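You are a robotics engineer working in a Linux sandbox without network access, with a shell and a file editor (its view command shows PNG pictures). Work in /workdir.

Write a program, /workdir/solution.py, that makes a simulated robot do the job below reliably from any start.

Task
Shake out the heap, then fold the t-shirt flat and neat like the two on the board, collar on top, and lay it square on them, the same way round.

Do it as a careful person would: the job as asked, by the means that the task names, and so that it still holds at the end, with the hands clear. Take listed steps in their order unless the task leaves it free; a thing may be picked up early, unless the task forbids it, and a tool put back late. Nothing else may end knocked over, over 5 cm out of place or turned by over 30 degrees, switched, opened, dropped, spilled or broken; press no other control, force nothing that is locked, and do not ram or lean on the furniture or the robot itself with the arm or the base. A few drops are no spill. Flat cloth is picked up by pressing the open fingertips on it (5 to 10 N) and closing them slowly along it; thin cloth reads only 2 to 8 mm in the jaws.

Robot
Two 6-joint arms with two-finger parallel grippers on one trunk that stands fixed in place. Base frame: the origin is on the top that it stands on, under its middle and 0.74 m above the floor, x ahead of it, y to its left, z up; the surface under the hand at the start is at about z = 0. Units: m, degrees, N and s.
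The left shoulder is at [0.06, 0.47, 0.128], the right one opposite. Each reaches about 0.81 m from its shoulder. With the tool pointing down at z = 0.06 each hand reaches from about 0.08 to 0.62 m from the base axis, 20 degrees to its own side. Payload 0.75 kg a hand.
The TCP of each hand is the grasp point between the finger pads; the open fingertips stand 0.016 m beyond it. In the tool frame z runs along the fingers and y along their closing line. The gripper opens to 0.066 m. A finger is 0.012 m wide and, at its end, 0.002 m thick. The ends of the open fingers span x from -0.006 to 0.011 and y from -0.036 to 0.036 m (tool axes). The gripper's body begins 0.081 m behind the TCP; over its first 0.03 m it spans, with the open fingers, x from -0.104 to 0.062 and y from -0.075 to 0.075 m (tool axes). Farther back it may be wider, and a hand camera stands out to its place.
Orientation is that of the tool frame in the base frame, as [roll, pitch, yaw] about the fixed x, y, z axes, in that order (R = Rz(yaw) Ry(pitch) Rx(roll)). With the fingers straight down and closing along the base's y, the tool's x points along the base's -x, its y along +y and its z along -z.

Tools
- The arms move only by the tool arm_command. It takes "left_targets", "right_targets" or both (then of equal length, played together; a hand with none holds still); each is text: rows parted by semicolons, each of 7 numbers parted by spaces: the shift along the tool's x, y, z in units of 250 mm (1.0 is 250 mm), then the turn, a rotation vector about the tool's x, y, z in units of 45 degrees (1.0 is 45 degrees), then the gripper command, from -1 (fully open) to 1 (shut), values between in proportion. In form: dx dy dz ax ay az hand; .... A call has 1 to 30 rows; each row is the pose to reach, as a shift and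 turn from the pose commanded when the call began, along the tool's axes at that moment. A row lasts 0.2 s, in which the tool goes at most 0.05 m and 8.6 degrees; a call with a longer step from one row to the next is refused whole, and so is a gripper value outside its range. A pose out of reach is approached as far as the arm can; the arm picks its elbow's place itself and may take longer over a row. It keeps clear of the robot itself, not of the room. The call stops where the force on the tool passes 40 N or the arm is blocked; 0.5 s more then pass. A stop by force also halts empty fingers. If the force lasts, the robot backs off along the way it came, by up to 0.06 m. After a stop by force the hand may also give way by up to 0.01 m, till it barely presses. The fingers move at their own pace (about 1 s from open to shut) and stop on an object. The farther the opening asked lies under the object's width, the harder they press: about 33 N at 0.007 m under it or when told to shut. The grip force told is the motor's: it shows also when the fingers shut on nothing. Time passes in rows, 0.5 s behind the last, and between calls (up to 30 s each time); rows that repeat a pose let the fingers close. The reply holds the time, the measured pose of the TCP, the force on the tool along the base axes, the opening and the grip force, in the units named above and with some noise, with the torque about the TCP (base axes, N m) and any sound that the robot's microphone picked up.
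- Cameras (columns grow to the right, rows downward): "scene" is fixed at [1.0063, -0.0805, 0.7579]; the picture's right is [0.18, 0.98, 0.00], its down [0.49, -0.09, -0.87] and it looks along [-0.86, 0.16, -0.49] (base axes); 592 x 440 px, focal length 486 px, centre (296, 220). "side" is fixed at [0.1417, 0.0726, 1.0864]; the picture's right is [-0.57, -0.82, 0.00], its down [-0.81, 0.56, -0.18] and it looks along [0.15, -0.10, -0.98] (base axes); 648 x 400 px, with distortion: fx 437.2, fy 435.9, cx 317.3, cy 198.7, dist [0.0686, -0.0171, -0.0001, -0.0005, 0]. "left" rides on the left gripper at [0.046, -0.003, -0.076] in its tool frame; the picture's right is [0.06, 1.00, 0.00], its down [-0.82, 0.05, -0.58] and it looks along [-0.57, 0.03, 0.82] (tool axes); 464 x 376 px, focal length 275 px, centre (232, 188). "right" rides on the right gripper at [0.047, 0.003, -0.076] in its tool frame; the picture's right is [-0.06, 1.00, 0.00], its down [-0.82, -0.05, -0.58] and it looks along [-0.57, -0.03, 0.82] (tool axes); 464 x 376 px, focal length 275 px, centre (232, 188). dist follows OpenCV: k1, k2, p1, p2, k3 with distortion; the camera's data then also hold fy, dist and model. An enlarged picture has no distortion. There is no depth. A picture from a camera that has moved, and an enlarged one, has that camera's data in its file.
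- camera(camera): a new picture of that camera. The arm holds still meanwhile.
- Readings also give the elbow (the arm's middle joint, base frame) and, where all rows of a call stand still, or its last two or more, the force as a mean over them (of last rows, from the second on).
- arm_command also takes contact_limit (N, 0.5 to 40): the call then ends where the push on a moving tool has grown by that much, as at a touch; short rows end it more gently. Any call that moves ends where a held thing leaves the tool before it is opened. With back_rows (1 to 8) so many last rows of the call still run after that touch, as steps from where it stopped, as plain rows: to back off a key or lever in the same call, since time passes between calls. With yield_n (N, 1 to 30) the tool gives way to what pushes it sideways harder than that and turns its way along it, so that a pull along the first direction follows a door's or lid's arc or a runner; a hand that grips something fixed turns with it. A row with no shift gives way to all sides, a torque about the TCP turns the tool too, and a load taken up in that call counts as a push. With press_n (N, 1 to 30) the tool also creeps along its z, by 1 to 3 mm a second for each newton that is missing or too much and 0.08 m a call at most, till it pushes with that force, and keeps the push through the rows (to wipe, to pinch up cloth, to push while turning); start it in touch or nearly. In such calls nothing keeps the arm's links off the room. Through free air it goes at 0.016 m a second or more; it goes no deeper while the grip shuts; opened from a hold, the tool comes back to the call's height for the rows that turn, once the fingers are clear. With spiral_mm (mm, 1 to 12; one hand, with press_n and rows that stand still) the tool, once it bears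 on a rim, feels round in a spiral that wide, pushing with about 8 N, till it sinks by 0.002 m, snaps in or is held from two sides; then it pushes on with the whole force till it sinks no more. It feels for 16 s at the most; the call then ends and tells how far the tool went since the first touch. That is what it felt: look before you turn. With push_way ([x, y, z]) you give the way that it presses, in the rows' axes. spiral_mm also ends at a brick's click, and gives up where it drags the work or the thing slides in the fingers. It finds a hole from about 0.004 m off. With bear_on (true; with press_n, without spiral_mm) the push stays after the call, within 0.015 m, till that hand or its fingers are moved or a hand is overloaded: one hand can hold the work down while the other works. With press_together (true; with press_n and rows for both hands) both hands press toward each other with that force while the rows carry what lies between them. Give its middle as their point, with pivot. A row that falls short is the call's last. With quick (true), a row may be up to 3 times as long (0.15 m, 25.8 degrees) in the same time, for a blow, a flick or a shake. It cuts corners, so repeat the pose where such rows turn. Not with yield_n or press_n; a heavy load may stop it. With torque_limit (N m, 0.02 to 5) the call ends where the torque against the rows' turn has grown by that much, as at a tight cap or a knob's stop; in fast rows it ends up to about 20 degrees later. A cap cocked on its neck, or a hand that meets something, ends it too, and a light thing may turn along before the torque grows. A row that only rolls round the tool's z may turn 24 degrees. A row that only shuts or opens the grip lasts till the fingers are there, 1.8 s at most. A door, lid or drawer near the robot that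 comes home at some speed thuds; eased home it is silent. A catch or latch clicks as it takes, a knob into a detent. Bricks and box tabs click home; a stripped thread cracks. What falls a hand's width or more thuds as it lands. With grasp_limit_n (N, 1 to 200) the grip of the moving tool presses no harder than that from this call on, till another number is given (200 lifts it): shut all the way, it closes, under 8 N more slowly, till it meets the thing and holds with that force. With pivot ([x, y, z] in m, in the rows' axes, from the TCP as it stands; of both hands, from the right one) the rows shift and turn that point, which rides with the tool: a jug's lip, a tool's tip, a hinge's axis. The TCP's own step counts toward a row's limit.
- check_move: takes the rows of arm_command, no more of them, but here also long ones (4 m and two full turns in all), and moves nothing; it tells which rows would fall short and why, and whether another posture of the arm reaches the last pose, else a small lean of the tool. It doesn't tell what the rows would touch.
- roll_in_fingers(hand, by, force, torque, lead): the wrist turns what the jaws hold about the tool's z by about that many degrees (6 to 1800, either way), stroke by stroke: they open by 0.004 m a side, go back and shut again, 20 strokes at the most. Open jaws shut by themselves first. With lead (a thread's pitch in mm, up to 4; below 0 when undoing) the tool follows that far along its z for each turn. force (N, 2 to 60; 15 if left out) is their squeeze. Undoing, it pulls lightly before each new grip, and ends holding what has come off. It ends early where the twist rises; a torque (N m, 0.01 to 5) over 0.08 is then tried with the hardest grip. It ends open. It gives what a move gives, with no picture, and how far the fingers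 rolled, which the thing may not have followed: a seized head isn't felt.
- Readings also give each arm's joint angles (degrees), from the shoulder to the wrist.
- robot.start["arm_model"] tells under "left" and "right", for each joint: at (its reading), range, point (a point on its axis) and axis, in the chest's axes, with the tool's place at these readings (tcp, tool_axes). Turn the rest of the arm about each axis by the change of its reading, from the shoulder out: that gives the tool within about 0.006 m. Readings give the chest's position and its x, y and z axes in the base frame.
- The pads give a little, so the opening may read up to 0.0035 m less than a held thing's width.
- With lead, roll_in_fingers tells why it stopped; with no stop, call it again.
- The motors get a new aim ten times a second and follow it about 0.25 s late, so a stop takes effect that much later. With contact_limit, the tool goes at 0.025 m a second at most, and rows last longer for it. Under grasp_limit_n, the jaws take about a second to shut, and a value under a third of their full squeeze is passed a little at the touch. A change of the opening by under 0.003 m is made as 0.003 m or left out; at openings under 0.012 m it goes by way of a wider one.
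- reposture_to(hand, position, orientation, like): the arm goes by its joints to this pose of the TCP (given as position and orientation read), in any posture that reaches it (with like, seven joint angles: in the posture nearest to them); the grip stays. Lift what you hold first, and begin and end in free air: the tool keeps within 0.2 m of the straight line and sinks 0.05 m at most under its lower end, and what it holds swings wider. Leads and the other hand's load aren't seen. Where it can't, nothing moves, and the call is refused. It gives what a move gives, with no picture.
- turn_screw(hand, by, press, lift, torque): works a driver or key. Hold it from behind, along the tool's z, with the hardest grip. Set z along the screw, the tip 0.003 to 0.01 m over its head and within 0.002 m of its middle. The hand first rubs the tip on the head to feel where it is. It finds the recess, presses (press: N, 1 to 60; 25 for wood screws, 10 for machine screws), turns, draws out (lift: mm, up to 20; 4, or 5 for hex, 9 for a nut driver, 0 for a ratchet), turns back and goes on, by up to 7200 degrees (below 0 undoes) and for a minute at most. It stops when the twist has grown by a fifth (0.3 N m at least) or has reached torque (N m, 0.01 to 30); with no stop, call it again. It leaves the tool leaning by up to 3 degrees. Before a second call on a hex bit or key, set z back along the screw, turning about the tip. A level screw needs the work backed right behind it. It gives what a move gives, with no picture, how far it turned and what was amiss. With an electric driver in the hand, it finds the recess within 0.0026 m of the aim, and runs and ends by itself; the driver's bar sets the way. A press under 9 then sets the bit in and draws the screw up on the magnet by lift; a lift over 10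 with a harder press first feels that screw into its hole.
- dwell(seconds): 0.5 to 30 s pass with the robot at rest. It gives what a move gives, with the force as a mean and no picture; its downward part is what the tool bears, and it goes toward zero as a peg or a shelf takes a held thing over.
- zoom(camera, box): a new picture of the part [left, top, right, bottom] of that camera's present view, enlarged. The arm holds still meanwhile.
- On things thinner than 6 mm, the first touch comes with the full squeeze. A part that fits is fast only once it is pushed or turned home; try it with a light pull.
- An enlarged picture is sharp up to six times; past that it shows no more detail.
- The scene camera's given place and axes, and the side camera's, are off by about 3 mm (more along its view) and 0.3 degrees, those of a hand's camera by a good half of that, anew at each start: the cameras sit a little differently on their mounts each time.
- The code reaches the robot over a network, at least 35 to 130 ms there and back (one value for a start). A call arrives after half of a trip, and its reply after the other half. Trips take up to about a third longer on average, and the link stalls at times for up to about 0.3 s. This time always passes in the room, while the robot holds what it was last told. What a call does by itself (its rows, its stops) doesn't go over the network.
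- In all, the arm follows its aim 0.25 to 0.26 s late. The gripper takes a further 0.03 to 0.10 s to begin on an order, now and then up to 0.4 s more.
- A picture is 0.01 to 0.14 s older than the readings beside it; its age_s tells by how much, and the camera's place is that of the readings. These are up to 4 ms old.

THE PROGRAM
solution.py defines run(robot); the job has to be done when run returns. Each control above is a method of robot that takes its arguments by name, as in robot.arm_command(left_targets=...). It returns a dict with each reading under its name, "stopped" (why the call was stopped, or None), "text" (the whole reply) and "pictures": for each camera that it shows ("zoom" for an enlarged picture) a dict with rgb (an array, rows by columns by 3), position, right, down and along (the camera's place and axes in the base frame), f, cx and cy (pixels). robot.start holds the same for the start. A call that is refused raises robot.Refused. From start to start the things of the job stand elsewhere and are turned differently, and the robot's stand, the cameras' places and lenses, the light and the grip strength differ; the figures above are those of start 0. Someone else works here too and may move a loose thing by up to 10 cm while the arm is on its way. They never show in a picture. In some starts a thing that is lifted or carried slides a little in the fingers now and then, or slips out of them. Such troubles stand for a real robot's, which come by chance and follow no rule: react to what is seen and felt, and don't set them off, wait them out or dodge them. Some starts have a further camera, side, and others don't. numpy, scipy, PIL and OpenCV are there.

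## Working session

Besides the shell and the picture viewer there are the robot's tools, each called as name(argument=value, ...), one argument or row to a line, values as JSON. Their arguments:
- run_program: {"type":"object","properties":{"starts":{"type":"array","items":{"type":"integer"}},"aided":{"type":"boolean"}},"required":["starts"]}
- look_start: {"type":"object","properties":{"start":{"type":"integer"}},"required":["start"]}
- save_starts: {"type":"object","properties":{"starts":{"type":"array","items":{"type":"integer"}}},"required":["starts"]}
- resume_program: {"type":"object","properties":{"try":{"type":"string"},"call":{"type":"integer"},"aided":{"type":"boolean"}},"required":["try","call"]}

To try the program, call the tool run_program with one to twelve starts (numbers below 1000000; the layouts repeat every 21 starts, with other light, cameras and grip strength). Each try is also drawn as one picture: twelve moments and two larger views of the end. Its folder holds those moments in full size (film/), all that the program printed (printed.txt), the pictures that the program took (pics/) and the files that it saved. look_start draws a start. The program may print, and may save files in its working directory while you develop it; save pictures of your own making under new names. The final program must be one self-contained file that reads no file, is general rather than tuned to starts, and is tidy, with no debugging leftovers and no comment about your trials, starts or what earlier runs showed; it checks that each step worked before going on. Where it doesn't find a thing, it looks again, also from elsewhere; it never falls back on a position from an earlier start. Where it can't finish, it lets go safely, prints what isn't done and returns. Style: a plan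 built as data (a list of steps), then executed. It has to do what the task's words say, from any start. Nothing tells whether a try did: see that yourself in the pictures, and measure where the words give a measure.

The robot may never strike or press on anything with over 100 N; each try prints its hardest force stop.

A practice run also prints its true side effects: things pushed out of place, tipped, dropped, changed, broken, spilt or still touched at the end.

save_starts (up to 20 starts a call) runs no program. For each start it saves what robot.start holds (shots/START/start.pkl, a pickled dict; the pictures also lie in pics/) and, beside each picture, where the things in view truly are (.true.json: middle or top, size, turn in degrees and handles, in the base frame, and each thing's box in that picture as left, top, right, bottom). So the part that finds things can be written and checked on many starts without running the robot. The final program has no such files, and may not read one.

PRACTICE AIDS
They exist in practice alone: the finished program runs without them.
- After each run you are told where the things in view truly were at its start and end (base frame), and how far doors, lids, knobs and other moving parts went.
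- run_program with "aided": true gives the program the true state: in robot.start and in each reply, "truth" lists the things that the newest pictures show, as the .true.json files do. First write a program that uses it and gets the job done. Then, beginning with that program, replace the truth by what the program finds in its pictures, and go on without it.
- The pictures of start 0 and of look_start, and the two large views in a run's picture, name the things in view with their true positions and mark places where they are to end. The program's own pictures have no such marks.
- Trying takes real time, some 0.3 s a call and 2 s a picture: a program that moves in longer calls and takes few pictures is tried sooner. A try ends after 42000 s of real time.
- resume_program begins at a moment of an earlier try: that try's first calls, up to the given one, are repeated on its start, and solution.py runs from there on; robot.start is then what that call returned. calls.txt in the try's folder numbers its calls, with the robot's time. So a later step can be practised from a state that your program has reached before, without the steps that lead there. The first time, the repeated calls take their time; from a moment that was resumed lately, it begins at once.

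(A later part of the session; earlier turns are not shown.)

```bash
cd /workdir && cat src/c_eyes.py src/d_shape.py
```

```text
def project(picture, points):
    offset = points - np.asarray(picture['position'])
    depth = np.maximum(offset @ picture['along'], 1e-3)
    x, y = offset @ picture['right'] / depth, offset @ picture['down'] / depth
    if picture.get('dist') is not None:
        k1, k2, p1, p2, k3 = picture['dist']
        r = np.minimum(x * x + y * y, 1.5)
        scale = 1 + k1 * r + k2 * r ** 2 + k3 * r ** 3
        x, y = x * scale + 2 * p1 * x * y + p2 * (r + 2 * x * x), y * scale + p1 * (r + 2 * y * y) + 2 * p2 * x * y
    return picture['f'] * x + picture['cx'], picture.get('fy', picture['f']) * y + picture['cy']


class Sight:
    """A picture laid out on the map at some height, with its light and tint measured against the table's."""

    def __init__(self, picture, height, robot_balls):
        self.eye, self.height = np.asarray(picture['position']), height
        rows, columns = picture['rgb'].shape[:2]
        screen = np.zeros((rows, columns), np.uint8)
        for centre, radius in robot_balls:
            depth = (centre - self.eye) @ picture['along']
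            if depth > 0.02:
                cv2.circle(screen, [int(w) for w in project(picture, centre)], int(picture['f'] * (radius + 0.03) / depth), 1, -1)
        u, v = (np.clip(w - 0.5, -1, 4000).astype(np.float32) for w in project(picture, raised(GRID, height)))
        self.seen = (u > 1) & (u < columns - 2) & (v > 1) & (v < rows - 2)
        image = cv2.remap(picture['rgb'].astype(np.float32), u, v, cv2.INTER_LINEAR, borderMode=cv2.BORDER_REPLICATE)
        image = cv2.GaussianBlur(image, (0, 0), 0.8) + 4
        near = image[self.seen & (distance(GRID, 0) < 0.4)]
        white = np.median(near[near.min(1) >= np.percentile(near.min(1), 60)], 0) if len(near) else np.full(3, 150)
        shade = np.log(image / white)
        self.light = shade.mean(2)
        self.tint = shade - self.light[..., None]
        self.strength = np.linalg.norm(self.tint, axis=2)
        dull = (self.light < -0.45) & (self.strength < 0.35)
        self.clear = self.seen & ~grown(dull & (cv2.remap(screen, u, v, cv2.INTER_NEAREST) > 0), 0.006)

    def coloured(self, tint):
        share = self.tint @ tint / (tint @ tint)
        off = np.linalg.norm(self.tint - share[..., None] * tint, axis=2)
        return self.seen & (share > 0.38) & (off < 0.45 * share * np.linalg.norm(tint)) & (self.light > -2.2)

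    def bare_table(self):
        """The smooth grey surface round the robot's foot."""
        plain = self.seen & (self.strength < 0.075) & (abs(self.light + 0.08) < 0.4)
        for field, blur, limit in ((self.light, 0.9, 0.011), (self.tint[..., 0] - self.tint[..., 2], 2.0, 0.006)):
            plain &= np.hypot(*np.gradient(cv2.GaussianBlur(field, (0, 0), blur))) < limit
        labels, _ = ndimage.label(depth_in(~grown(~grown(plain, 0.003), 0.003)) > 0.014)
        return grown(np.isin(labels, labels[distance(GRID, 0) < 0.22]) & (labels > 0), 0.021)


def closed(mask, by):
    """The mask with its narrow gaps and small holes filled."""
    labels, _ = ndimage.label(depth_in(grown(mask, by)) <= by)
    return mask | (labels == 0) | (np.bincount(labels.ravel()) * CELL ** 2 < 0.006)[labels]


def blobs(mask, least):
    labels, count = ndimage.label(mask)
    return [labels == i for i in 1 + np.flatnonzero(np.bincount(labels.ravel())[1:] * CELL ** 2 > least)]


def outline(mask):
    contours, _ = cv2.findContours(mask.astype(np.uint8), cv2.RETR_EXTERNAL, cv2.CHAIN_APPROX_NONE)
    return ORIGIN + CELL * max(contours, key=len)[:, 0, ::-1]


class View:
    """The shirt as it lies: where there is cloth, where its print shows, and where there is surely none."""

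    def __init__(self, cloth, marks, bare):
        self.cloth, self.marks, self.bare = cloth, marks, bare
        self.middle = GRID[cloth].mean(0)


def fused(sights, masks, gap=0):
    """The first camera has its say wherever it has a clear view; the next fills in. Hidden strips are bridged."""
    mask, known = np.zeros((2, CELLS, CELLS), bool)
    for sight, own in zip(sights, masks):
        mask |= own & ~known
        known |= sight.clear
    return closed(mask | (closed(mask, 0.06) & ~known), gap) if gap else mask


class Eyes:
    """Keeps the map of the table and finds the shirt on it."""

    def __init__(self, robot, arms):
        self.robot, self.arms = robot, arms
        self.cameras = [name for name in ('side', 'scene') if name in robot.start['pictures']]

    def sight(self, camera, height=0.005):
        body = [(centre, radius) for a, b, radius in MAST for centre in np.linspace(a, b, 14)]
        for hand in HANDS:
            centres, radii = balls(hand, self.arms.measured(hand)[None])
            body += zip(centres[0], radii)
        return Sight(self.robot.camera(camera=camera)['pictures'][camera], height, body)

    def survey(self):
        """Learn the free table, the cloth's tint and which cloth is the heap."""
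        sights = [self.sight(camera) for camera in self.cameras]
        table = largest(fused(sights, [sight.bare_table() for sight in sights], 0.012) | (distance(GRID, 0) < 0.1))
        if area(table) < 0.1:
            raise Trouble('the table is not seen')
        self.top = hull(table)
        inner = depth_in(self.top) > 0.03
        vivid = np.vstack([sight.tint[inner & sight.seen & (sight.light > -1.6) & (sight.strength > 0.4)] for sight in sights])
        if len(vivid) * CELL ** 2 < 0.003:
            raise Trouble('no cloth is seen')
        self.tint = np.median(vivid, 0)
        cloth = fused(sights, [sight.coloured(self.tint) for sight in sights])
        things = [blob for blob in blobs(closed(cloth, 0.008), 0.004) if area(blob & inner) > 0.004]
        if not things:
            raise Trouble('no heap is seen')
        heap = min(things, key=lambda blob: distance(GRID[blob].mean(0), SHOULDER['right'][:2]))
        self.elsewhere = grown(np.any([np.zeros_like(heap), *blobs(cloth & ~heap, 0.001)], 0), 0.015)
        self.table = closed(table | (grown(heap, 0.05) & self.top), 0.012) & (distance(GRID, 0) > MAST[0][2])
        self.room = depth_in(self.table)
        self.sweep = depth_in(self.table | ~inner)
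        return self.view(sights)

    def look(self):
        return self.view([self.sight(camera) for camera in self.cameras])

    def has_moved(self, view):
        """Whether there is cloth well outside the view's."""
        return area(self.look().cloth & view.bare & ~grown(view.cloth, 0.015)) > 0.002

    def view(self, sights):
        known = np.any([sight.clear for sight in sights], 0)
        cloth = fused(sights, [sight.coloured(self.tint) & ~self.elsewhere for sight in sights], 0.008)
        cloth = largest(cloth, cloth & self.top)
        if area(cloth) < 0.004:
            raise Trouble('the shirt is not seen')
        white = fused(sights, [sight.clear & (sight.light > -0.45) & (sight.strength < 0.2) for sight in sights])
        return View(cloth, white & (depth_in(cloth) > 0.008), known & ~cloth & self.table)


def inside(polygon, points):
    """How deep the points lie in a polygon and its mirror image."""
    contour = polygon.astype(np.float32)
    return np.array([cv2.pointPolygonTest(contour, (abs(float(s)), float(t)), True) for s, t in points])


SAMPLES = lattice(0.31, 0.29, 0.0125)
IN_BODY = inside(np.vstack([BODY, (-0.1, 0.2), (-0.1, HEM)]), SAMPLES)
IN_SLEEVE = inside(SLEEVE, SAMPLES) > 0
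SLEEVE_SWING = (distance(np.column_stack([abs(SAMPLES[:, 0]), SAMPLES[:, 1]]), ARMHOLE) < 0.135) & (abs(SAMPLES[:, 0]) > 0.135)
WEIGHTS = np.select([IN_BODY > 0, IN_SLEEVE, SLEEVE_SWING, IN_BODY > -0.06], [1, 0.6, 0, -1])


class Tip:
    """A corner of the cloth's outline: its place, the way into the cloth, and how far it stands out."""

    def __init__(self, place, inward, boldness=1.0):
        self.place, self.inward, self.boldness = place, unit(inward), boldness
        self.grip = place + INSET * self.inward


def tips(view):
    """The corners of the outline, the boldest first."""
    edge = outline(depth_in(depth_in(view.cloth) > 0.004) > -0.004)[::2]
    cloth = GRID[::2, ::2][view.cloth[::2, ::2]]
    apart = distance(edge[:, None], cloth)
    boldness = sum(0.5 - (apart < radius).sum(1) * (2 * CELL) ** 2 / (np.pi * radius ** 2) for radius in (0.04, 0.08))
    found = []
    for i in np.argsort(-boldness):
        if boldness[i] > 0.12 and all(distance(edge[i], tip.place) > 0.07 for tip in found):
            found.append(Tip(edge[i], cloth[apart[i] < 0.05].mean(0) - edge[i], boldness[i]))
    return found


class Shirt(Frame):
    """The shirt's pattern laid over a view, with how well it fits."""

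    def __init__(self, view, near=None, counted=True):
        evidence = cv2.GaussianBlur(view.cloth * 1.0 - view.bare, (0, 0), 2)
        used = (WEIGHTS != 0) & counted

        def rate(place):
            return lookup(evidence, place(SAMPLES[used])) @ WEIGHTS[used] / (WEIGHTS[used] > 0).sum()

        def fitted(frame):
            frame, _ = best_frame(rate, frame.origin, frame.angle + np.arange(-15, 16, 3), 0.048, 0.012)
            return best_frame(rate, frame.origin, frame.angle + np.arange(-3, 3.1, 1), 0.009, 0.003)

        frame, rating = fitted(near or best_frame(rate, view.middle, range(0, 360, 10), 0.06, 0.02)[0])
        self.face_up = area(view.marks) > 0.0005
        self.sure = 1.0
        if near is None:
            turned, rival = fitted(Frame(frame.origin, frame.angle + 180))
            self.sure = rating - rival
            if self.face_up:
                self.sure += np.clip(2 * frame.local(GRID[view.marks].mean(0))[1], -0.1, 0.1)
            if self.sure < 0:
                frame, self.sure = turned, -self.sure
        super().__init__(frame.origin, frame.angle)
        places = self.place(SAMPLES)
        cloth, bare = lookup(view.cloth, places), lookup(view.bare, places)
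        body = (IN_BODY > 0) & counted
        self.lacking = (bare & body).sum() / body.sum()
        self.covered = (cloth & body).sum() / body.sum()
        self.stray = (cloth & counted & (IN_BODY < -0.015) & ~SLEEVE_SWING).sum() / body.sum()
        self.edge = self.local(outline(view.cloth))

    def is_open(self):
        return self.lacking < 0.14 and self.covered > 0.72 and self.stray < 0.03

    def hem_corner(self, side):
        near = self.edge[np.argmax(self.edge @ (side, -1.0))]
        return Tip(self.place(near), unit((-side, 1.0)) @ self.axes)

    def sleeve_tip(self, side):
        """The end of the sleeve on that side, or None if it does not stand out."""
        armhole = ARMHOLE * (side, 1)
        out = self.edge[(self.edge[:, 0] * side > SIDE + 0.025) & (distance(self.edge, armhole) < 0.17)]
        if len(out) < 8:
            return None
        end = out[np.argmax((out - armhole) @ unit((side, 0.25)) + distance(out, armhole))]
        return Tip(self.place(end), (armhole - (0, 0.02) - end) @ self.axes)


def box(mask, angle):
    """The frame and size of the rectangle that fits a mask, turned near the angle, and how far anything sticks out of it."""
    def sides(frame):
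        local = frame.local(outline(mask))
        middle, half = (local.min(0) + local.max(0)) / 2, np.ptp(local, axis=0) / 2
        share = (local - middle) / half
        return [local[(share[:, axis] * way > 0.4) & (abs(share[:, 1 - axis]) < 0.7)] for axis in (0, 1) for way in (-1, 1)]

    frame = Frame(GRID[mask].mean(0), angle)
    for _ in range(2):
        left, right = sides(frame)[:2]
        if min(len(left), len(right)) > 8:
            frame = Frame(frame.origin, frame.angle - np.degrees(np.mean([np.polyfit(e[:, 1], e[:, 0], 1)[0] for e in (left, right)])))
    if min(map(len, sides(frame))) < 4:
        raise Trouble('the cloth is not square')
    limits = np.array([np.median(e[:, axis]) for e, axis in zip(sides(frame), (0, 0, 1, 1))]).reshape(2, 2)
    frame, size = Frame(frame.place(limits.mean(1)), frame.angle), np.ptp(limits, axis=1) + CELL
    return frame, size, (abs(frame.local(outline(mask))) - size / 2).max(0)


class Glimpse:
    """The pile as the hand camera shows it: the rays to its outline and the places of its print."""

    def __init__(self, sight, tint, fingertips, near):
        self.eye, self.pivot = sight.eye, fingertips
        red = sight.coloured(tint) & (distance(GRID, near) < 0.3)
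        self.cloth = largest(closed(red, 0.012), red)
        if area(self.cloth) < 0.008:
            raise Trouble('the pile is not seen')
        self.middle = GRID[self.cloth].mean(0)
        self.marks = GRID[(depth_in(self.cloth) > 0.008) & (sight.light > -0.45) & (sight.strength < 0.2)]
        edge = outline(self.cloth)[::2]
        edge = edge[~lookup(grown(~sight.seen | ((sight.light < -1.05) & (sight.strength < 0.25)), 0.006), edge)]
        self.rays = raised(edge, sight.height) - sight.eye

    def places(self, tilt, height):
        """Where the rays meet a level, once the hand is turned by its unknown tilt."""
        turn = Rotation.from_rotvec(tilt)
        eye, rays = self.pivot + turn.apply(self.eye - self.pivot), turn.apply(self.rays)
        return eye[:2] + rays[:, :2] * ((height - eye[2]) / rays[:, 2:])


def fit_pile(glimpses):
    """The pile's frame and size and the hand's tilt, from glimpses at different heights and places."""
    def misses(values):
        frame = Frame(values[:2], values[2])
        levels = [np.vstack([glimpse.places(values[5:], height) for glimpse in glimpses]) for height in (0.018, PILE_TOP - 0.01)]
        off = np.min([(abs(frame.local(level)) - values[3:5] / 2).max(1) for level in levels], 0)
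        return np.r_[off, (values[3:5] - FOLDED) * 0.5, values[5:] * 0.1]

    first = glimpses[0]
    middle, _, angle = cv2.minAreaRect(first.places(np.zeros(3), PILE_TOP).astype(np.float32))
    if len(first.marks) < 20:
        raise Trouble('the way round of the pile is not seen')
    away = bearing(middle - first.marks.mean(0))
    guess = [*middle, away + wrap(angle - away, 90), *FOLDED, 0, 0, 0]
    fit = optimize.least_squares(misses, guess, loss='soft_l1', f_scale=0.002, x_scale=[1, 1, 300, 1, 1, 3, 3, 3])
    if np.median(abs(fit.fun)) > 0.005 or abs(fit.x[3:5] - FOLDED).max() > 0.03:
        raise Trouble('the pile is not made out')
    return Frame(fit.x[:2], fit.x[2]), fit.x[3:5], fit.x[5:]
```

```bash
cd /workdir && cat src/e_hands.py sim/fake.py
```

```text
PARK = {'left': pose((0.31, 0.52, 0.28), opening=JAWS), 'right': pose((0.27, -0.48, 0.28), opening=JAWS)}


class Hands:
    """Pinches, carries and lets go of cloth, in poses that keep clear of the robot and the room."""

    def __init__(self, arms, eyes):
        self.arms, self.eyes = arms, eyes
        self.access = {hand: self.access_map(hand) for hand in HANDS}

    def access_map(self, hand):
        """How deep each place lies in the part of the table where the hand can pinch."""
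        places = raised(GRID[3::6, 3::6].reshape(-1, 2), 0.005)
        good = np.zeros(len(places), bool)
        for tilt, roll in ((0, 0), (0, 90), (20, 0), (40, 0)):
            good |= clearance(hand, np.hstack([places, np.tile((tilt, 0, roll, 0), (len(places), 1))]), self.eyes.room) > 0
        return depth_in(np.kron(good.reshape(CELLS // 6, -1), np.ones((6, 6))) > 0)

    def cheapest(self, options):
        """Of each hand's poses with their costs, the cheapest with room to spare, and the cost."""
        short = {}
        for hand, (poses, costs) in options.items():
            gap = clearance(hand, poses, self.eyes.room)
            costs = costs + 60 * np.maximum(0.025 - gap, 0) + 1000 * ((gap < 0) | (abs(poses[:, ROLL]) > 150))
            best = np.argsort(costs)[:24]
            short[hand] = poses[best], costs[best]
        picks = np.array(list(itertools.product(*(range(len(costs)) for _, costs in short.values()))))
        poses = {hand: short[hand][0][picks[:, i]] for i, hand in enumerate(short)}
        total = sum(short[hand][1][picks[:, i]] for i, hand in enumerate(short))
        if len(short) == 2:
            gap = gap_between(poses['left'], poses['right'])
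            total = total + 60 * np.maximum(0.04 - gap, 0) + 1000 * (gap < 0.012)
        if total.min() >= 1000:
            raise Trouble('there is no room for the hands')
        return {hand: poses[hand][total.argmin()] for hand in poses}, total.min()

    def pinches(self, targets, leeway=90, surface=0.0):
        """Poses that pinch at each hand's (place, way of closing), and their cost. A hand that holds stays as it is."""
        options = {hand: (self.arms.aim[hand][None], np.zeros(1)) for hand in HANDS if hand not in targets and self.arms.holds(hand)}
        for hand, (place, way) in targets.items():
            turn, lean, flip = np.array(list(itertools.product(range(-leeway, leeway + 1, 15), range(-45, 46, 9), (0, 180)))).T
            closing = raised(heading(bearing(way) + turn + flip), 0)
            fingers = Rotation.from_rotvec(closing * lean[:, None], degrees=True).apply((0, 0, -1))
            poses = poses_from(hand, raised(place, surface + 0.004), np.stack([np.cross(closing, fingers), closing, fingers], -1), PINCH)
            options[hand] = poses, abs(turn) / 35 + abs(lean) / 25 + abs(poses[:, ROLL]) / 120
        poses, cost = self.cheapest(options)
        return {hand: poses[hand] for hand in targets}, cost

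    def pinch(self, poses, view=None, force=7):
        """Press the open fingertips on the cloth and shut them. With a view, make sure first that the cloth still lies so."""
        def lifted(height):
            return {hand: changed(p, z=p[Z] + height) for hand, p in poses.items()}

        self.arms.move(leg(lifted(0.15), 0.7, swing=True), leg(lifted(0.035), 0.4))
        if view is not None and self.eyes.has_moved(view):
            raise Trouble('the shirt was moved')
        down = {hand: changed(p, xy=2 * p[:2] - self.arms.measured(hand)[:2], z=p[Z] - 0.004) for hand, p in poses.items()}
        shut = {hand: changed(p, opening=0) for hand, p in down.items()}
        self.arms.move(leg(down, 0.1), leg(down, rows=2), leg(shut), press_n=force)
        self.check(poses)

    def check(self, hands):
        if not all(self.arms.holds(hand) for hand in hands):
            raise Trouble('a hand holds no cloth')

    def route(self, stops, start=None, turn=0):
        """Legs through stops of (each hand's place, speed). The jaws turn with the line between the hands, or by turn."""
        last, legs = dict(start or self.arms.aim), []
        for places, speed in stops:
            if len(places) == 2:
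                turn = wrap(bearing(np.subtract(places['left'], places['right'])) - bearing(last['left'] - last['right']))
            options = {}
            for hand, place in places.items():
                roll = last[hand][ROLL] + wrap(azimuth(hand, place) - azimuth(hand, last[hand])) - turn
                tilt, twist = np.array(list(itertools.product(range(-10, 121, 10), (0, -20, 20, -45, 45, -80, 80, -120, 120)))).T
                poses = changed(np.tile(pose(place), (len(tilt), 1)), tilt=tilt, roll=roll + twist)
                options[hand] = poses, abs(twist) / 30 + abs(tilt - last[hand][TILT]) / 70 + abs(tilt - 110 * place[2]) / 45
            poses, _ = self.cheapest(options)
            legs.append(leg(poses, speed))
            last.update(poses)
        return legs

    def carry(self, stops, turn=0):
        self.arms.move(*self.route(stops, turn=turn))
        self.check(stops[0][0])

    def shake(self, hands, times):
        up = {hand: self.arms.aim[hand] for hand in hands}
        down = {hand: changed(p, z=p[Z] - 0.125) for hand, p in up.items()}
        self.arms.move(*[leg(down, 0.7), leg(up, 0.7)] * times, leg(up))
        self.check(hands)

    def let_go(self, hands=HANDS, park=True):
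        """Open the jaws, rise, and go out of the cameras' way."""
        here = {hand: changed(self.arms.aim[hand], opening=max(self.arms.aim[hand][OPENING], PINCH)) for hand in hands}
        legs = [leg(here)] if any(self.arms.aim[hand][OPENING] == 0 for hand in hands) else []
        legs.append(leg({hand: changed(p, z=max(p[Z], min(p[Z] + 0.05, 0.1))) for hand, p in here.items()}, 0.2))
        legs.append(leg({hand: changed(p, z=max(p[Z], 0.17)) for hand, p in here.items()}, 0.5))
        if park:
            legs.append(leg({hand: PARK[hand] for hand in hands}, 0.7, swing=True))
        self.arms.move(*legs)


import numpy as np, cv2, pickle, json, glob, os, time
from scipy.spatial.transform import Rotation as Rot
from cloth import Cloth, raster, v4
SH = {'left': np.array([0.06, 0.47, 0.128]), 'right': np.array([0.06, -0.47, 0.128])}
I3 = np.eye(3)
def rz(a): a = np.radians(a); return np.array([[np.cos(a), -np.sin(a), 0], [np.sin(a), np.cos(a), 0], [0, 0, 1]])
def ik(h, p, R):
    w = p - 0.2 * R[:, 2] - SH[h]; r = np.hypot(w[0], w[1]); d = np.hypot(r, w[2]); az = np.degrees(np.arctan2(w[1], w[0]))
    if d > 0.604: return 'the arm is stretched'
    if d < 0.08 or r < 0.03: return "the arm can't take that pose from this posture"
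    b = np.arctan2(r, w[2]); a1 = b - np.arccos((0.3058 ** 2 + d * d - 0.09) / (2 * 0.3058 * d)); a2 = b + np.arccos((0.09 + d * d - 0.3058 ** 2) / (0.6 * d))
    q2 = np.degrees(a1) - 11.22; q4 = np.degrees(a2) - q2
    F = rz(az) @ Rot.from_euler('y', a2).as_matrix(); M = F.T @ R
    q5 = np.degrees(np.arctan2(M[1, 2], M[0, 2])); q6 = np.degrees(np.arccos(np.clip(M[2, 2], -1, 1)))
    if abs(q5) > 90 and q6 < 60: q5 = (q5 + 360) % 360 - 180; q6 = -q6
    if abs(q6) < 1: q5 = 0
    N = (rz(q5) @ Rot.from_euler('y', q6, degrees=True).as_matrix()).T @ M; q7 = np.degrees(np.arctan2(N[1, 0], N[0, 0]))
    q = np.array([az, q2, q4, q5, q6, q7])
    for i, (lo, hi) in enumerate(((-175, 175), (-104, 70), (2, 178), (-175, 175), (-105, 126), (-175, 175))):
        if not lo <= q[i] <= hi: return f'joint {i + 1} at its end'
    return q, SH[h] + rz(az) @ np.array([np.sin(a1), 0, np.cos(a1)]) * 0.3058, w + SH[h]
def segd(P, a, b):
    t = np.clip((P - a) @ (b - a) / ((b - a) @ (b - a)), 0, 1); return np.linalg.norm(P - a - t[:, None] * (b - a), axis=1)
def balls(h, p, R, k, op):
    L = [(0, s * op / 2, .01, .008) for s in (-1, 1)] + [(0, s * (op / 4 + .025), -.04, .02) for s in (-1, 1)] + [(0, s * .048, -.1, .028) for s in (-1, 1)] + [(-.075, 0, -.1, .03), (.04, 0, -.095, .023), (0, 0, -.15, .04), (0, 0, -.2, .035)]
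    L = np.array(L); P = p + L[:, :3] @ R.T
    return np.vstack([P, np.linspace(k[2], k[1], 7)[1:], np.linspace(k[1], SH[h], 6)[1:4]]), np.r_[L[:, 3], [.03] * 9]
def selfhit(h, P, r):
    if (segd(P, np.array([0, 0, .08]), np.array([-.16, 0, .58])) - r < .03).any(): return True
    if (segd(P, np.array([0, 0, -.1]), np.array([0, 0, .04])) - r < .055).any(): return True
    if (np.linalg.norm(P - [-.135, -.02, .67], axis=1) - r < .08).any(): return True
    for S in SH.values():
        Q = P[:10] - S * [1, 1, 0]; d = np.hypot(Q[:, 0], Q[:, 1])
        if ((d - r[:10] < .11) & (Q[:, 2] - r[:10] < .03)).any() or ((d - r[:10] < .06) & (Q[:, 2] - r[:10] < .11)).any(): return True
    return False
CUBE = np.array([[x, y, z] for x in (-1, 1) for y in (-1, 1) for z in (-1, 1)], float)
CT = np.array([[0, 1, 3], [0, 3, 2], [4, 6, 7], [4, 7, 5], [0, 4, 5], [0, 5, 1], [2, 3, 7], [2, 7, 6], [0, 2, 6], [0, 6, 4], [1, 5, 7], [1, 7, 3]])
def rod(a, b, r):
    a = np.array(a, float); b = np.array(b, float); z = b - a; L = np.linalg.norm(z); z = z / L; x = np.cross(z, [.01, 1, .02]); x /= np.linalg.norm(x)
    return (a + b) / 2, np.stack([x, np.cross(z, x), z], 1), (r, r, L / 2)
def grid(c, R, h, n):
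    g = np.linspace(-1, 1, n + 1); P = np.array([[x * h[0], y * h[1], 0] for x in g for y in g]) @ R.T + c
    T = [t for i in range(n) for j in range(n) for k in [i * (n + 1) + j] for t in ([k, k + n + 1, k + 1], [k + 1, k + n + 1, k + n + 2])]
    return P, np.array(T)
PRINT = np.zeros((440, 540), np.uint8); cv2.putText(PRINT, 'JUNIOR', (195, 135), 0, 1.4, 255, 6); cv2.putText(PRINT, '7', (238, 215), 0, 3.2, 255, 13)
cv2.ellipse(PRINT, (270, 0), (60, 52), 0, 0, 180, 60, 12)
class Fake:
    class Refused(Exception): pass
    def __init__(s, start, seed=0, state=None, side=True, slip=0.0, film=False, **kw):
        s.rng = r = np.random.RandomState(seed * 7919 + start); S = pickle.load(open(f'/workdir/shots/{start}/start.pkl', 'rb')); s.S = S
        s.par = dict(bend=r.uniform(.012, .03), mu=r.uniform(.45, .8), mug=r.uniform(.4, .7), th=.003); s.par.update(kw)
        s.c = Cloth(0.018, True, **s.par); th = {}
        for f in glob.glob(f'/workdir/shots/{start}/pics/*.true.json'):
            for t in json.load(open(f))['things']: th[t['name']] = t
        t = th['shirt tub']; s.tub = np.array(t['centre']), rz(t['yaw']); s.pyaw = r.uniform(-72, -32); s.pile = np.array([r.uniform(-.33, -.21), r.uniform(.145, .235), 0]); Rp = s.Rp = rz(s.pyaw)
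        s.table = (np.array([.06, .06, 0]) * .7 + np.array([-1, 1, 0]) * .0, rz(45), (.378, .76))
        s.solid = [(s.table[0] - [0, 0, .02], s.table[1], (.378, .76, .02), 0, (150, 152, 152)), (np.array([0, 0, -.84]), I3, (3, 3, .1), 0, None),
                   (rz(45) @ [.75, -.3, -.5], rz(45), (.29, .35, .25), 0, (205, 195, 172)),
                   (s.pile + [0, 0, .005], Rp, (.12, .145, .005), 0, (70, 68, 70)), (s.pile + [0, 0, .03], Rp, (.0975, .112, .01), .01, 'pile'),
                   (np.array([0, 0, .04]), I3, (0, 0, .04), .04, (110, 110, 112)), (*rod([0, 0, .08], [-.16, 0, .58], .002), .016, (60, 62, 80)), (np.array([-.135, -.02, .67]), I3, (.04, .05, .04), 0, (40, 42, 50))]
        for h in SH: s.solid += [(SH[h] * [1, 1, 0] + [0, 0, .01], I3, (.085, .085, .01), 0, (45, 45, 45)), (SH[h] * [1, 1, 0] + [0, 0, .06], I3, (0, 0, .04), .05, (45, 45, 45)), (SH[h] * [1, 1, 0] + [-.14, 0, .04], I3, (.06, .045, .04), 0, (45, 45, 45))]
        for ax, hh in ((0, (.003, .1175, .045)), (1, (.155, .003, .045))):
            for sg in (-1, 1): s.solid.append((s.tub[0] + s.tub[1][:, ax] * sg * (.155, .1175)[ax], s.tub[1], hh, .004, (195, 195, 188)))
        s.solid.append((s.tub[0] - [0, 0, .043], s.tub[1], (.155, .1175, .002), 0, (178, 178, 172)))
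        s.fixed = [b[:4] for b in s.solid]; s.c.boxes(s.fixed)
        s.cast = r.uniform(.85, 1.15, 3) * r.uniform(.85, 1.2); s.cams = {k: v for k, v in S['pictures'].items() if k == 'scene' or (k == 'side' and side)}
        s.camerr = {k: (r.normal(0, .002, 3), Rot.from_rotvec(r.normal(0, np.radians(.2 if k in s.cams else 1.8), 3)).as_matrix()) for k in ('scene', 'side', 'left', 'right')}
        s.t = 0; s.awake = 0; s.calls = 0; s.notes = []; s.A = {}; s.slip = slip; s.film = [] if film else None; s.delay = r.uniform(.04, .13); s.hand_cam = {}
        for h in SH:
            p = np.array(S[h + '_position']); R = Rot.from_euler('xyz', S[h + '_orientation'], degrees=True).as_matrix(); c = S['pictures'][h]
            s.hand_cam[h] = R.T @ (c['position'] - p), R.T @ np.stack([c['right'], c['down'], c['along']], 1)
            s.A[h] = a = dict(cp=p.copy(), cR=R.copy(), p=p.copy(), R=R.copy(), op=.066, want=.066, q=[], off=r.normal(0, .0025, 3), sag=r.normal(0, .002, 3) - [0, 0, .006], att={}, held=False, F=np.zeros(3), layers=0, k=ik(h, p, R)); a['p'] = p + a['sag']
        if state is None:
            X = np.load(r.choice(sorted(glob.glob('/workdir/sim/heaps/*.npy')))); c = th['junior t-shirt']['centre']; X = X @ rz(r.uniform(0, 360)).T; X[:, :2] += np.array(c[:2]) - [0, .01] - (X.max(0) + X.min(0))[:2] / 2; s.c.X[:, :3] = X
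        elif callable(state): state(s.c)
        else: s.c.X[:, :3] = state
        for i in range(40): s.c.step()
        s.c.still = 99; s.cpu = time.process_time()
        s.start = s.reply(None, list(s.cams) + list(SH)); s.start['arm_model'] = S['arm_model']; s.cpu = time.process_time()
    def warn(s, m):
        if not s.notes or s.notes[-1][1] != m: s.notes.append((round(s.t, 1), m))
    def floor(s, P):
        q = (P - s.pile) @ s.Rp
        if abs(q[0]) < .105 and abs(q[1]) < .12: return .05
        if abs(q[0]) < .12 and abs(q[1]) < .145: return .01
        q = (P - s.table[0]) @ s.table[1]
        return 0.0 if abs(q[0]) < .378 else -.2
    def tips(s, a, p=None): return [(a['p'] + a['off'] if p is None else p) + a['R'] @ [.002, sg * (a['op'] / 2 + .001), .016] for sg in (-1, 1)]
    def span(s):
        a, b = s.A['left'], s.A['right']
        if not (a['held'] and b['held']): return 0
        i, j = list(a['att']), list(b['att']); c = s.c
        g = np.linalg.norm(c.uv[i][:, None] - c.uv[j][None], axis=2) + (c.lay[i][:, None] * c.lay[j][None] < 0) * .03
        return (np.linalg.norm(c.X[i, :3][:, None] - c.X[j, :3][None], axis=2) - g * 1.02).max()
    def tick(s):
        c = s.c; ai = []; at = []; near = False; over = max(0, s.span()); bx = []
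        for h, a in s.A.items():
            a['q'].append((a['cp'].copy(), a['cR'])); p, R = a['q'][0]; a['q'] = a['q'][-7:]; p = p + a['sag']; a['F'] = np.zeros(3)
            if over > 0:
                o = s.A['left' if h == 'right' else 'right']; d = o['p'] - a['p']; d /= np.linalg.norm(d); a['F'] += d * over * 1500; p = p + d * over * 1.5
                if over * 1500 > 35: s.warn('overstretch')
            old = a['p']; a['p'] = old + (p - old) * .17; a['R'] = a['R'] @ Rot.from_rotvec(Rot.from_matrix(a['R'].T @ R).as_rotvec() * .17).as_matrix() if np.abs(a['R'] - R).max() > 1e-4 else R
            pen = max(s.floor(t) + .003 - t[2] for t in s.tips(a))
            if pen > 0: a['p'][2] += pen; a['F'][2] += pen / .17 * 900
            a['touch'] = pen > -.001; d = np.clip(a['want'] - a['op'], -.0014, .0014); a['op'] += d; P = a['p'] + a['off']; Q = (c.X[:, :3] - P) @ a['R']; att = a['att']; gap = max(a['op'], .006) / 2
            if d > 0 and a['held']: a['held'] = False; att.clear()
            if a['held'] and s.slip and P[2] > .1 and s.rng.rand() < s.slip * .02: a['held'] = False; att.clear(); s.warn('SLIP ' + h)
            if not a['held']:
                if (d >= 0 and a['p'][2] - old[2] > 1e-4 and not a['touch']) or d > 0: att.clear()
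                for sg, t in zip((-1, 1), s.tips(a)):
                    D = c.X[:, :3] - t; m = np.zeros(c.n, bool)
                    if d <= 0 and (a['p'][2] - old[2] < -1e-4 or d < 0): m = (np.hypot(D[:, 0], D[:, 1]) < .0115) & (D[:, 2] > -.006) & (D[:, 2] < .006)
                    if d < 0: m |= (abs(Q[:, 0]) < .012) & (Q[:, 2] > -.025) & (Q[:, 2] < .019) & (abs(Q[:, 1] - sg * gap) < .003)
                    for i in np.where(m)[0]:
                        if i not in att: att[i] = (sg, Q[i] - [0, sg * gap, 0])
                if d < 0 and a['op'] < .001:
                    for i in np.where((abs(Q[:, 0]) < .012) & (Q[:, 2] > -.025) & (Q[:, 2] < .019) & (abs(Q[:, 1]) < .007))[0]: att.setdefault(i, (0, Q[i]))
                    a['held'] = bool(att); a['layers'] = len(att)
            if att:
                ii = list(att); L = np.array([v[1] + [0, v[0] * gap, 0] for v in att.values()]); sg = np.array([v[0] for v in att.values()])
                L[:, 1] = np.where(sg != 0, sg * np.maximum(L[:, 1] * sg, .002 + np.maximum(0, L[:, 1] * sg - gap + .012) * .2), L[:, 1])
                W = P + L @ a['R'].T; f = s.floor(P) + .0015; W[:, 2] = np.where(W[:, 2] < f + .004, f + .004 * np.exp(np.minimum(0, W[:, 2] - f - .004) / .006), W[:, 2]); ai += ii; at.append(W)
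            if (abs(Q - [-.02, 0, -.14]) < [.1, .09, .08]).all(1).any(): near = True
            bx.append((P + a['R'] @ [-.02, 0, -.115], a['R'], (.06, .055, .015), .018))
        if near: c.boxes(s.fixed + bx); c.still = 0
        elif len(c.O) > len(s.fixed): c.boxes(s.fixed)
        if ai or c.still <= 12: s.awake += .02
        if ai: ai, u = np.unique(ai, return_index=True); c.step(ai, np.vstack(at)[u])
        else: c.step()
        s.t += .02
    def idle(s, T):
        for i in range(int(round(T / .02))): s.tick()
    def enter(s):
        s.calls += 1; s.idle(min(30, time.process_time() - s.cpu) * 0 + s.delay)
    def clear(s, poses):
        B = {}
        for h, (p, R) in poses.items():
            k = ik(h, p, R)
            if isinstance(k, str): return h, k
            B[h] = balls(h, p, R, k, s.A[h]['op'])
            if selfhit(h, *B[h]): return h, "the arm would meet the robot's body"
        (P, r), (Q, u) = B['left'], B['right']
        if (np.linalg.norm(P[:, None] - Q[None], axis=2) - r[:, None] - u[None] < .005).any(): return 'left', 'the arm would meet the other arm'
    def room(s):
        for h, a in s.A.items():
            k = ik(h, a['p'], a['R'])
            if isinstance(k, str): continue
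            a['k'] = k; P, r = balls(h, a['p'] + a['off'], a['R'], k, a['op']); q = (P - s.tub[0]) @ s.tub[1]
            d = np.abs(np.maximum(abs(q[:, 0]) - .155, abs(q[:, 1]) - .1175))
            if ((d < r) & (P[:, 2] - r < .09)).any(): s.warn('HIT tub ' + h)
            if any(x[2] - y < s.floor(x) - .002 for x, y in zip(P[2:], r[2:])): s.warn('HIT body on surface ' + h)
    def parse(s, kw):
        out = {}
        for h, a in s.A.items():
            if kw.get(h + '_targets'):
                v = np.array([[float(x) for x in r.split()] for r in kw[h + '_targets'].split(';')])
                if len(v) > 30 or abs(v[:, 6]).max() > 1: raise s.Refused('rows')
                out[h] = [(a['cp'] + a['cR'] @ r[:3] * .25, a['cR'] @ Rot.from_rotvec(r[3:6] * np.pi / 4).as_matrix(), r[6]) for r in v]
        if len({len(v) for v in out.values()}) != 1: raise s.Refused('lengths')
        return out
    def check_move(s, **kw):
        s.enter(); rows = s.parse(kw); n = len(next(iter(rows.values())))
        for i in range(n):
            bad = s.clear({h: rows[h][i][:2] if h in rows else (a['cp'], a['cR']) for h, a in s.A.items()})
            if bad: return {'stopped': None, 'text': f'{bad[0]} hand would fall short: row {i + 1} (row {i + 1}: {bad[1]};)'}
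        return {'stopped': None, 'text': 'every row is in reach'}
    def arm_command(s, quick=False, press_n=None, push_way=None, contact_limit=None, grasp_limit_n=None, **kw):
        s.enter(); rows = s.parse(kw); n = len(next(iter(rows.values()))); k = 3 if quick else 1; stop = None
        if quick and press_n: raise s.Refused('quick with press')
        for h, v in rows.items():
            for a, b in zip([(s.A[h]['cp'], s.A[h]['cR'])] + v, v):
                if np.linalg.norm(a[0] - b[0]) > .0501 * k or np.degrees(Rot.from_matrix(a[1].T @ b[1]).magnitude()) > 8.61 * k: raise s.Refused('step too long')
        creep = {h: np.zeros(3) for h in rows}; way = {h: s.A[h]['cR'] @ (push_way if push_way is not None else [0, 0, 1]) for h in rows}; F0 = {h: s.A[h]['F'].copy() for h in rows}; held = {h: s.A[h]['held'] for h in rows}
        for i in range(n):
            bad = s.clear({h: rows[h][i][:2] if h in rows else (a['cp'], a['cR']) for h, a in s.A.items()})
            if bad: s.warn(f'SHORT {bad}'); break
            p0 = {h: (s.A[h]['cp'] - creep[h], s.A[h]['cR']) for h in rows}; L = max(np.linalg.norm(rows[h][i][0] - p0[h][0]) for h in rows); m = 10
            if contact_limit: m = max(10, int(L / .025 / .02))
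            for h in rows:
                a = s.A[h]; k1 = ik(h, *rows[h][i][:2]); k0 = ik(h, *p0[h]); a['want'] = .033 * (1 - rows[h][i][2]); held[h] &= a['want'] < .001
                if not isinstance(k0, str):
                    dq = np.abs(k1[0] - k0[0]).max()
                    if dq > 45: s.warn(f'JOINT JUMP {h} {np.round(k0[0])} {np.round(k1[0])}')
                if L < 1e-5 and all(np.abs(rows[g][i][1] - p0[g][1]).max() < 1e-4 for g in rows): m = max(m, int(abs(a['want'] - a['op']) / .0014) + 4 * (abs(a['want'] - a['op']) > .002))
            rv = {h: Rot.from_matrix(p0[h][1].T @ rows[h][i][1]).as_rotvec() for h in rows}
            for j in range(1, m + 1):
                for h in rows:
                    a = s.A[h]
                    if press_n: creep[h] += way[h] * .02 * (np.clip((press_n + a['F'] @ way[h]) * .002, -.02, .02) if a['touch'] else .016) * (np.linalg.norm(creep[h]) < .08)
                    a['cp'] = p0[h][0] + (rows[h][i][0] - p0[h][0]) * j / m + creep[h]; a['cR'] = p0[h][1] @ Rot.from_rotvec(rv[h] * j / m).as_matrix() if rv[h].any() else p0[h][1]
                s.tick()
                for h in rows:
                    a = s.A[h]
                    if np.linalg.norm(a['F']) > 40: stop = 'force'; s.warn('FORCE STOP ' + h)
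                    if contact_limit and np.linalg.norm(a['F'] - F0[h]) > contact_limit: stop = 'contact'
                    if held[h] and not a['held']: stop = 'the held thing left the tool'
                if stop: break
            s.room()
            if s.film is not None and s.c.still < 12 and int(s.t / .8) > int((s.t - m * .02) / .8): s.shot()
            if stop: break
        if stop or press_n:
            for h in rows: s.A[h]['cp'] = s.A[h]['p'] - (s.A[h]['sag'] if not s.A[h]['touch'] else 0)
        s.idle(.5); return s.reply(stop)
    def dwell(s, seconds): s.enter(); s.idle(seconds); return s.reply(None)
    def camera(s, camera):
        if camera not in s.cams and camera not in SH: raise s.Refused('no such camera')
        s.enter(); s.idle(.06); return s.reply(None, [camera])
    def zoom(s, camera, box):
        s.enter(); s.idle(.06); r = s.reply(None); r['pictures'] = {'zoom': s.picture(camera, box)}; s.cpu = time.process_time(); return r
    def reply(s, stop, cams=()):
        r = dict(stopped=stop, text='', time_s=round(s.t, 2), pictures={k: s.picture(k) for k in cams})
        for h, a in s.A.items():
            r[h + '_position'] = np.round(a['p'], 4).tolist(); r[h + '_orientation'] = np.round(Rot.from_matrix(a['R']).as_euler('xyz', degrees=True), 1).tolist(); r[h + '_contact_force'] = np.round(a['F'] + s.rng.normal(0, 2, 3), 1).tolist()
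            r[h + '_opening'] = round(max(a['op'], (.001 + .0004 * a['layers']) * a['held']), 4); r[h + '_grip_force'] = 10. * (a['op'] < .001); r[h + '_elbow'] = a['k'][1].tolist(); r[h + '_joint angles'] = np.round(a['k'][0]).tolist()
        s.cpu = time.process_time(); return r
    def shot(s):
        p = np.array([.95, -.05, .8]); al = np.array([.1, .08, .2]) - p; al /= np.linalg.norm(al); ri = np.cross(al, [0, 0, 1]); ri /= np.linalg.norm(ri)
        a = s.render(p, np.stack([ri, np.cross(al, ri), al], 1), 260, 120, 110, 240, 220); cv2.putText(a, '%.1f' % s.t, (2, 12), 0, .4, (255, 255, 0), 1); s.film.append((s.t, a))
    def picture(s, k, box=None):
        if k in SH:
            a = s.A[k]; p = a['p'] + a['R'] @ s.hand_cam[k][0]; M = a['R'] @ s.hand_cam[k][1]; c = s.S['pictures'][k]; off = a['off']
        else: c = s.cams[k]; p = np.array(c['position']); M = np.stack([c['right'], c['down'], c['along']], 1); off = 0
        H, W = c['rgb'].shape[:2]; f, cx, cy = c['f'], c['cx'], c['cy']
        if box is not None:
            if box[0] < 0 or box[1] < 0 or box[2] > W or box[3] > H: raise s.Refused('box')
            z = min(W / (box[2] - box[0]), H / (box[3] - box[1])); f *= z; cx = W / 2 + (cx - (box[0] + box[2]) / 2) * z; cy = H / 2 + (cy - (box[1] + box[3]) / 2) * z
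        e = s.camerr[k]; im = s.render(p + e[0] + off, e[1] @ M, f, cx, cy, W, H)
        im = np.clip(cv2.GaussianBlur(im, (0, 0), .6) * s.cast + s.rng.normal(0, 2, im.shape), 0, 255).astype('u1')
        return dict(rgb=im, position=p, right=M[:, 0], down=M[:, 1], along=M[:, 2], f=f, cx=cx, cy=cy, age_s=.05)
    def render(s, p, M, f, cx, cy, W, H, arms=True):
        c = s.c; V = [c.X[:, :3]]; T = [c.T]; C = [np.tile([135., 52, 66], (len(c.T), 1))]; n = c.n
        def add(P, t, col):
            nonlocal n
            V.append(P); T.append(t + n); C.append(np.tile(np.array(col, float), (len(t), 1))); n += len(P)
        box = lambda b, col: add(b[0] + (CUBE * b[2]) @ b[1].T, CT, col)
        add(*grid(s.table[0], s.table[1], s.table[2], 14), s.solid[0][4])
        for b in s.solid[2:]:
            if b[4] == 'pile':
                add(*grid(s.pile + [0, 0, .0102], s.Rp, (.114, .139), 1), (70, 68, 70)); box((b[0], b[1], np.array(b[2]) + [.005, .004, .0095]), (135, 52, 66)); k0 = sum(map(len, T)); add(*grid(s.pile + [0, 0, .05], s.Rp, (.1025, .116), 6), (135, 52, 66)); k1 = sum(map(len, T))
            else: box((b[0], b[1], np.array(b[2]) + b[3] * .9), (165, 140, 95) if b[4] == (70, 68, 70) else b[4])
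        for h, a in s.A.items() if arms else ():
            P = a['p'] + a['off']; R = a['R']
            for b in (rod(SH[h], a['k'][1], .022), rod(a['k'][1], a['k'][2], .025), rod(a['k'][2], P - R[:, 2] * .11, .03), (P + R @ [0, 0, -.1], R, (.025, .07, .018)), (P + R @ [-.07, 0, -.1], R, (.03, .022, .018)), (P + R @ [.05, 0, -.1], R, (.012, .02, .018))): box(b, (42, 42, 42))
            for sg in (-1, 1): box(rod(P + R @ [0, sg * (a['op'] / 2 + .004), .014], P + R @ [0, sg * (a['op'] / 2 + .025), -.08], .007), (50, 50, 48))
        V = np.vstack(V); T = np.ascontiguousarray(np.vstack(T), 'i4'); C = np.vstack(C); Q = (V - p) @ M; z = np.where(Q[:, 2] > .01, 1 / np.maximum(Q[:, 2], .01), -1)
        Z = np.zeros(W * H, 'f4'); ID = -np.ones(W * H, 'i4'); BA = np.zeros((W * H, 4), 'f4'); raster(v4(np.stack([Q[:, 0] * z * f + cx, Q[:, 1] * z * f + cy, z], 1)), T, len(T), Z, ID, BA, W, H)
        N = np.cross(V[T[:, 1]] - V[T[:, 0]], V[T[:, 2]] - V[T[:, 0]]); N /= np.linalg.norm(N, axis=1)[:, None] + 1e-12; face = ((p - V[T[:, 0]]) * N).sum(1) > 0
        sh = .62 + .38 * abs(N @ [.3, .2, .93]); im = np.vstack([C * sh[:, None], [38, 38, 40]]).astype('f4')[ID]
        i = np.where((ID >= 0) & (ID < len(c.T)))[0]; t = ID[i]; uv = (c.uv[c.T[t]] * BA[i, :3, None]).sum(1); i2 = np.where((ID >= k0) & (ID < k1))[0]; t2 = ID[i2]
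        uv2 = ((V[T[t2]] * BA[i2, :3, None]).sum(1) - s.pile) @ s.Rp[:, :2] + [0, .324]
        for i, t, uv, ok in ((i, t, uv, (c.tside[t] == 0) & face[t]), (i2, t2, uv2, True)):
            v = PRINT[np.clip((.44 - uv[:, 1]) * 1000, 0, 439).astype(int), np.clip(uv[:, 0] * 1000 + 270, 0, 539).astype(int)] * ok
            im[i] = np.where(v[:, None] > 128, 215 * sh[t][:, None], im[i] * np.where(v > 30, .85, 1)[:, None])
        D = np.where(Z > 0, 1 / np.maximum(Z, 1e-3), 5).reshape(H, W).astype('f4'); ao = np.clip((D - cv2.GaussianBlur(D, (0, 0), max(1, .006 * f))) * 45, 0, .25)
        return (im.reshape(H, W, 3) * (1 - ao[..., None])).astype('u1')
    def top(s, c=(.1, .08), w=.9, n=300, arms=False):
        return s.render(np.array([c[0], c[1], 4.]), np.array([[0, -1, 0], [-1, 0, 0], [0, 0, -1.]]), 4 * n / w, n / 2, n / 2, n, n, arms)
    def score(s):
        c = s.c; q = (c.X[:, :3] - s.pile) @ s.Rp; lo, hi = q.min(0), q.max(0); body = np.percentile(q[:, :2], [4, 96], axis=0); nk = q[c.key[4]]
        col = np.where((c.uv[:, 1] > .36) & (abs(c.uv[:, 0]) < .08))[0]; hem = np.where((c.uv[:, 1] < .08) & (abs(c.uv[:, 0]) < .08))[0]; ch = (abs(c.uv[:, 0]) < .06) & (abs(c.uv[:, 1] - .32) < .05)
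        edges = np.array([lo[0] + .1075, hi[0] - .1075, lo[1] + .122, hi[1] - .122]); up = q[col, 2].mean() > q[hem, 2].mean() and q[ch & (c.lay > 0), 2].mean() > q[ch & (c.lay < 0), 2].mean()
        m = np.zeros((300, 300), 'u1')
        for t in (q[c.T][..., :2] * 500 + 150).astype('i4'): cv2.fillConvexPoly(m, t, 1)
        fill = m.sum() / 250000 / np.prod((hi - lo)[:2] + .002); size = (hi - lo)[:2]
        ok = abs(edges).max() < .025 and abs(size - [.215, .244]).max() < .025 and up and abs(nk[0] - (lo[0] + hi[0]) / 2) < .025 and nk[1] > .06 and fill > .84 and hi[2] < .1
        return dict(ok=bool(ok), edges=np.round(edges * 1000).astype(int).tolist(), size=np.round(size, 3).tolist(), neck=np.round(nk[:2], 3).tolist(), up=bool(up), fill=round(fill, 2), top=round(float(hi[2]), 3))
```

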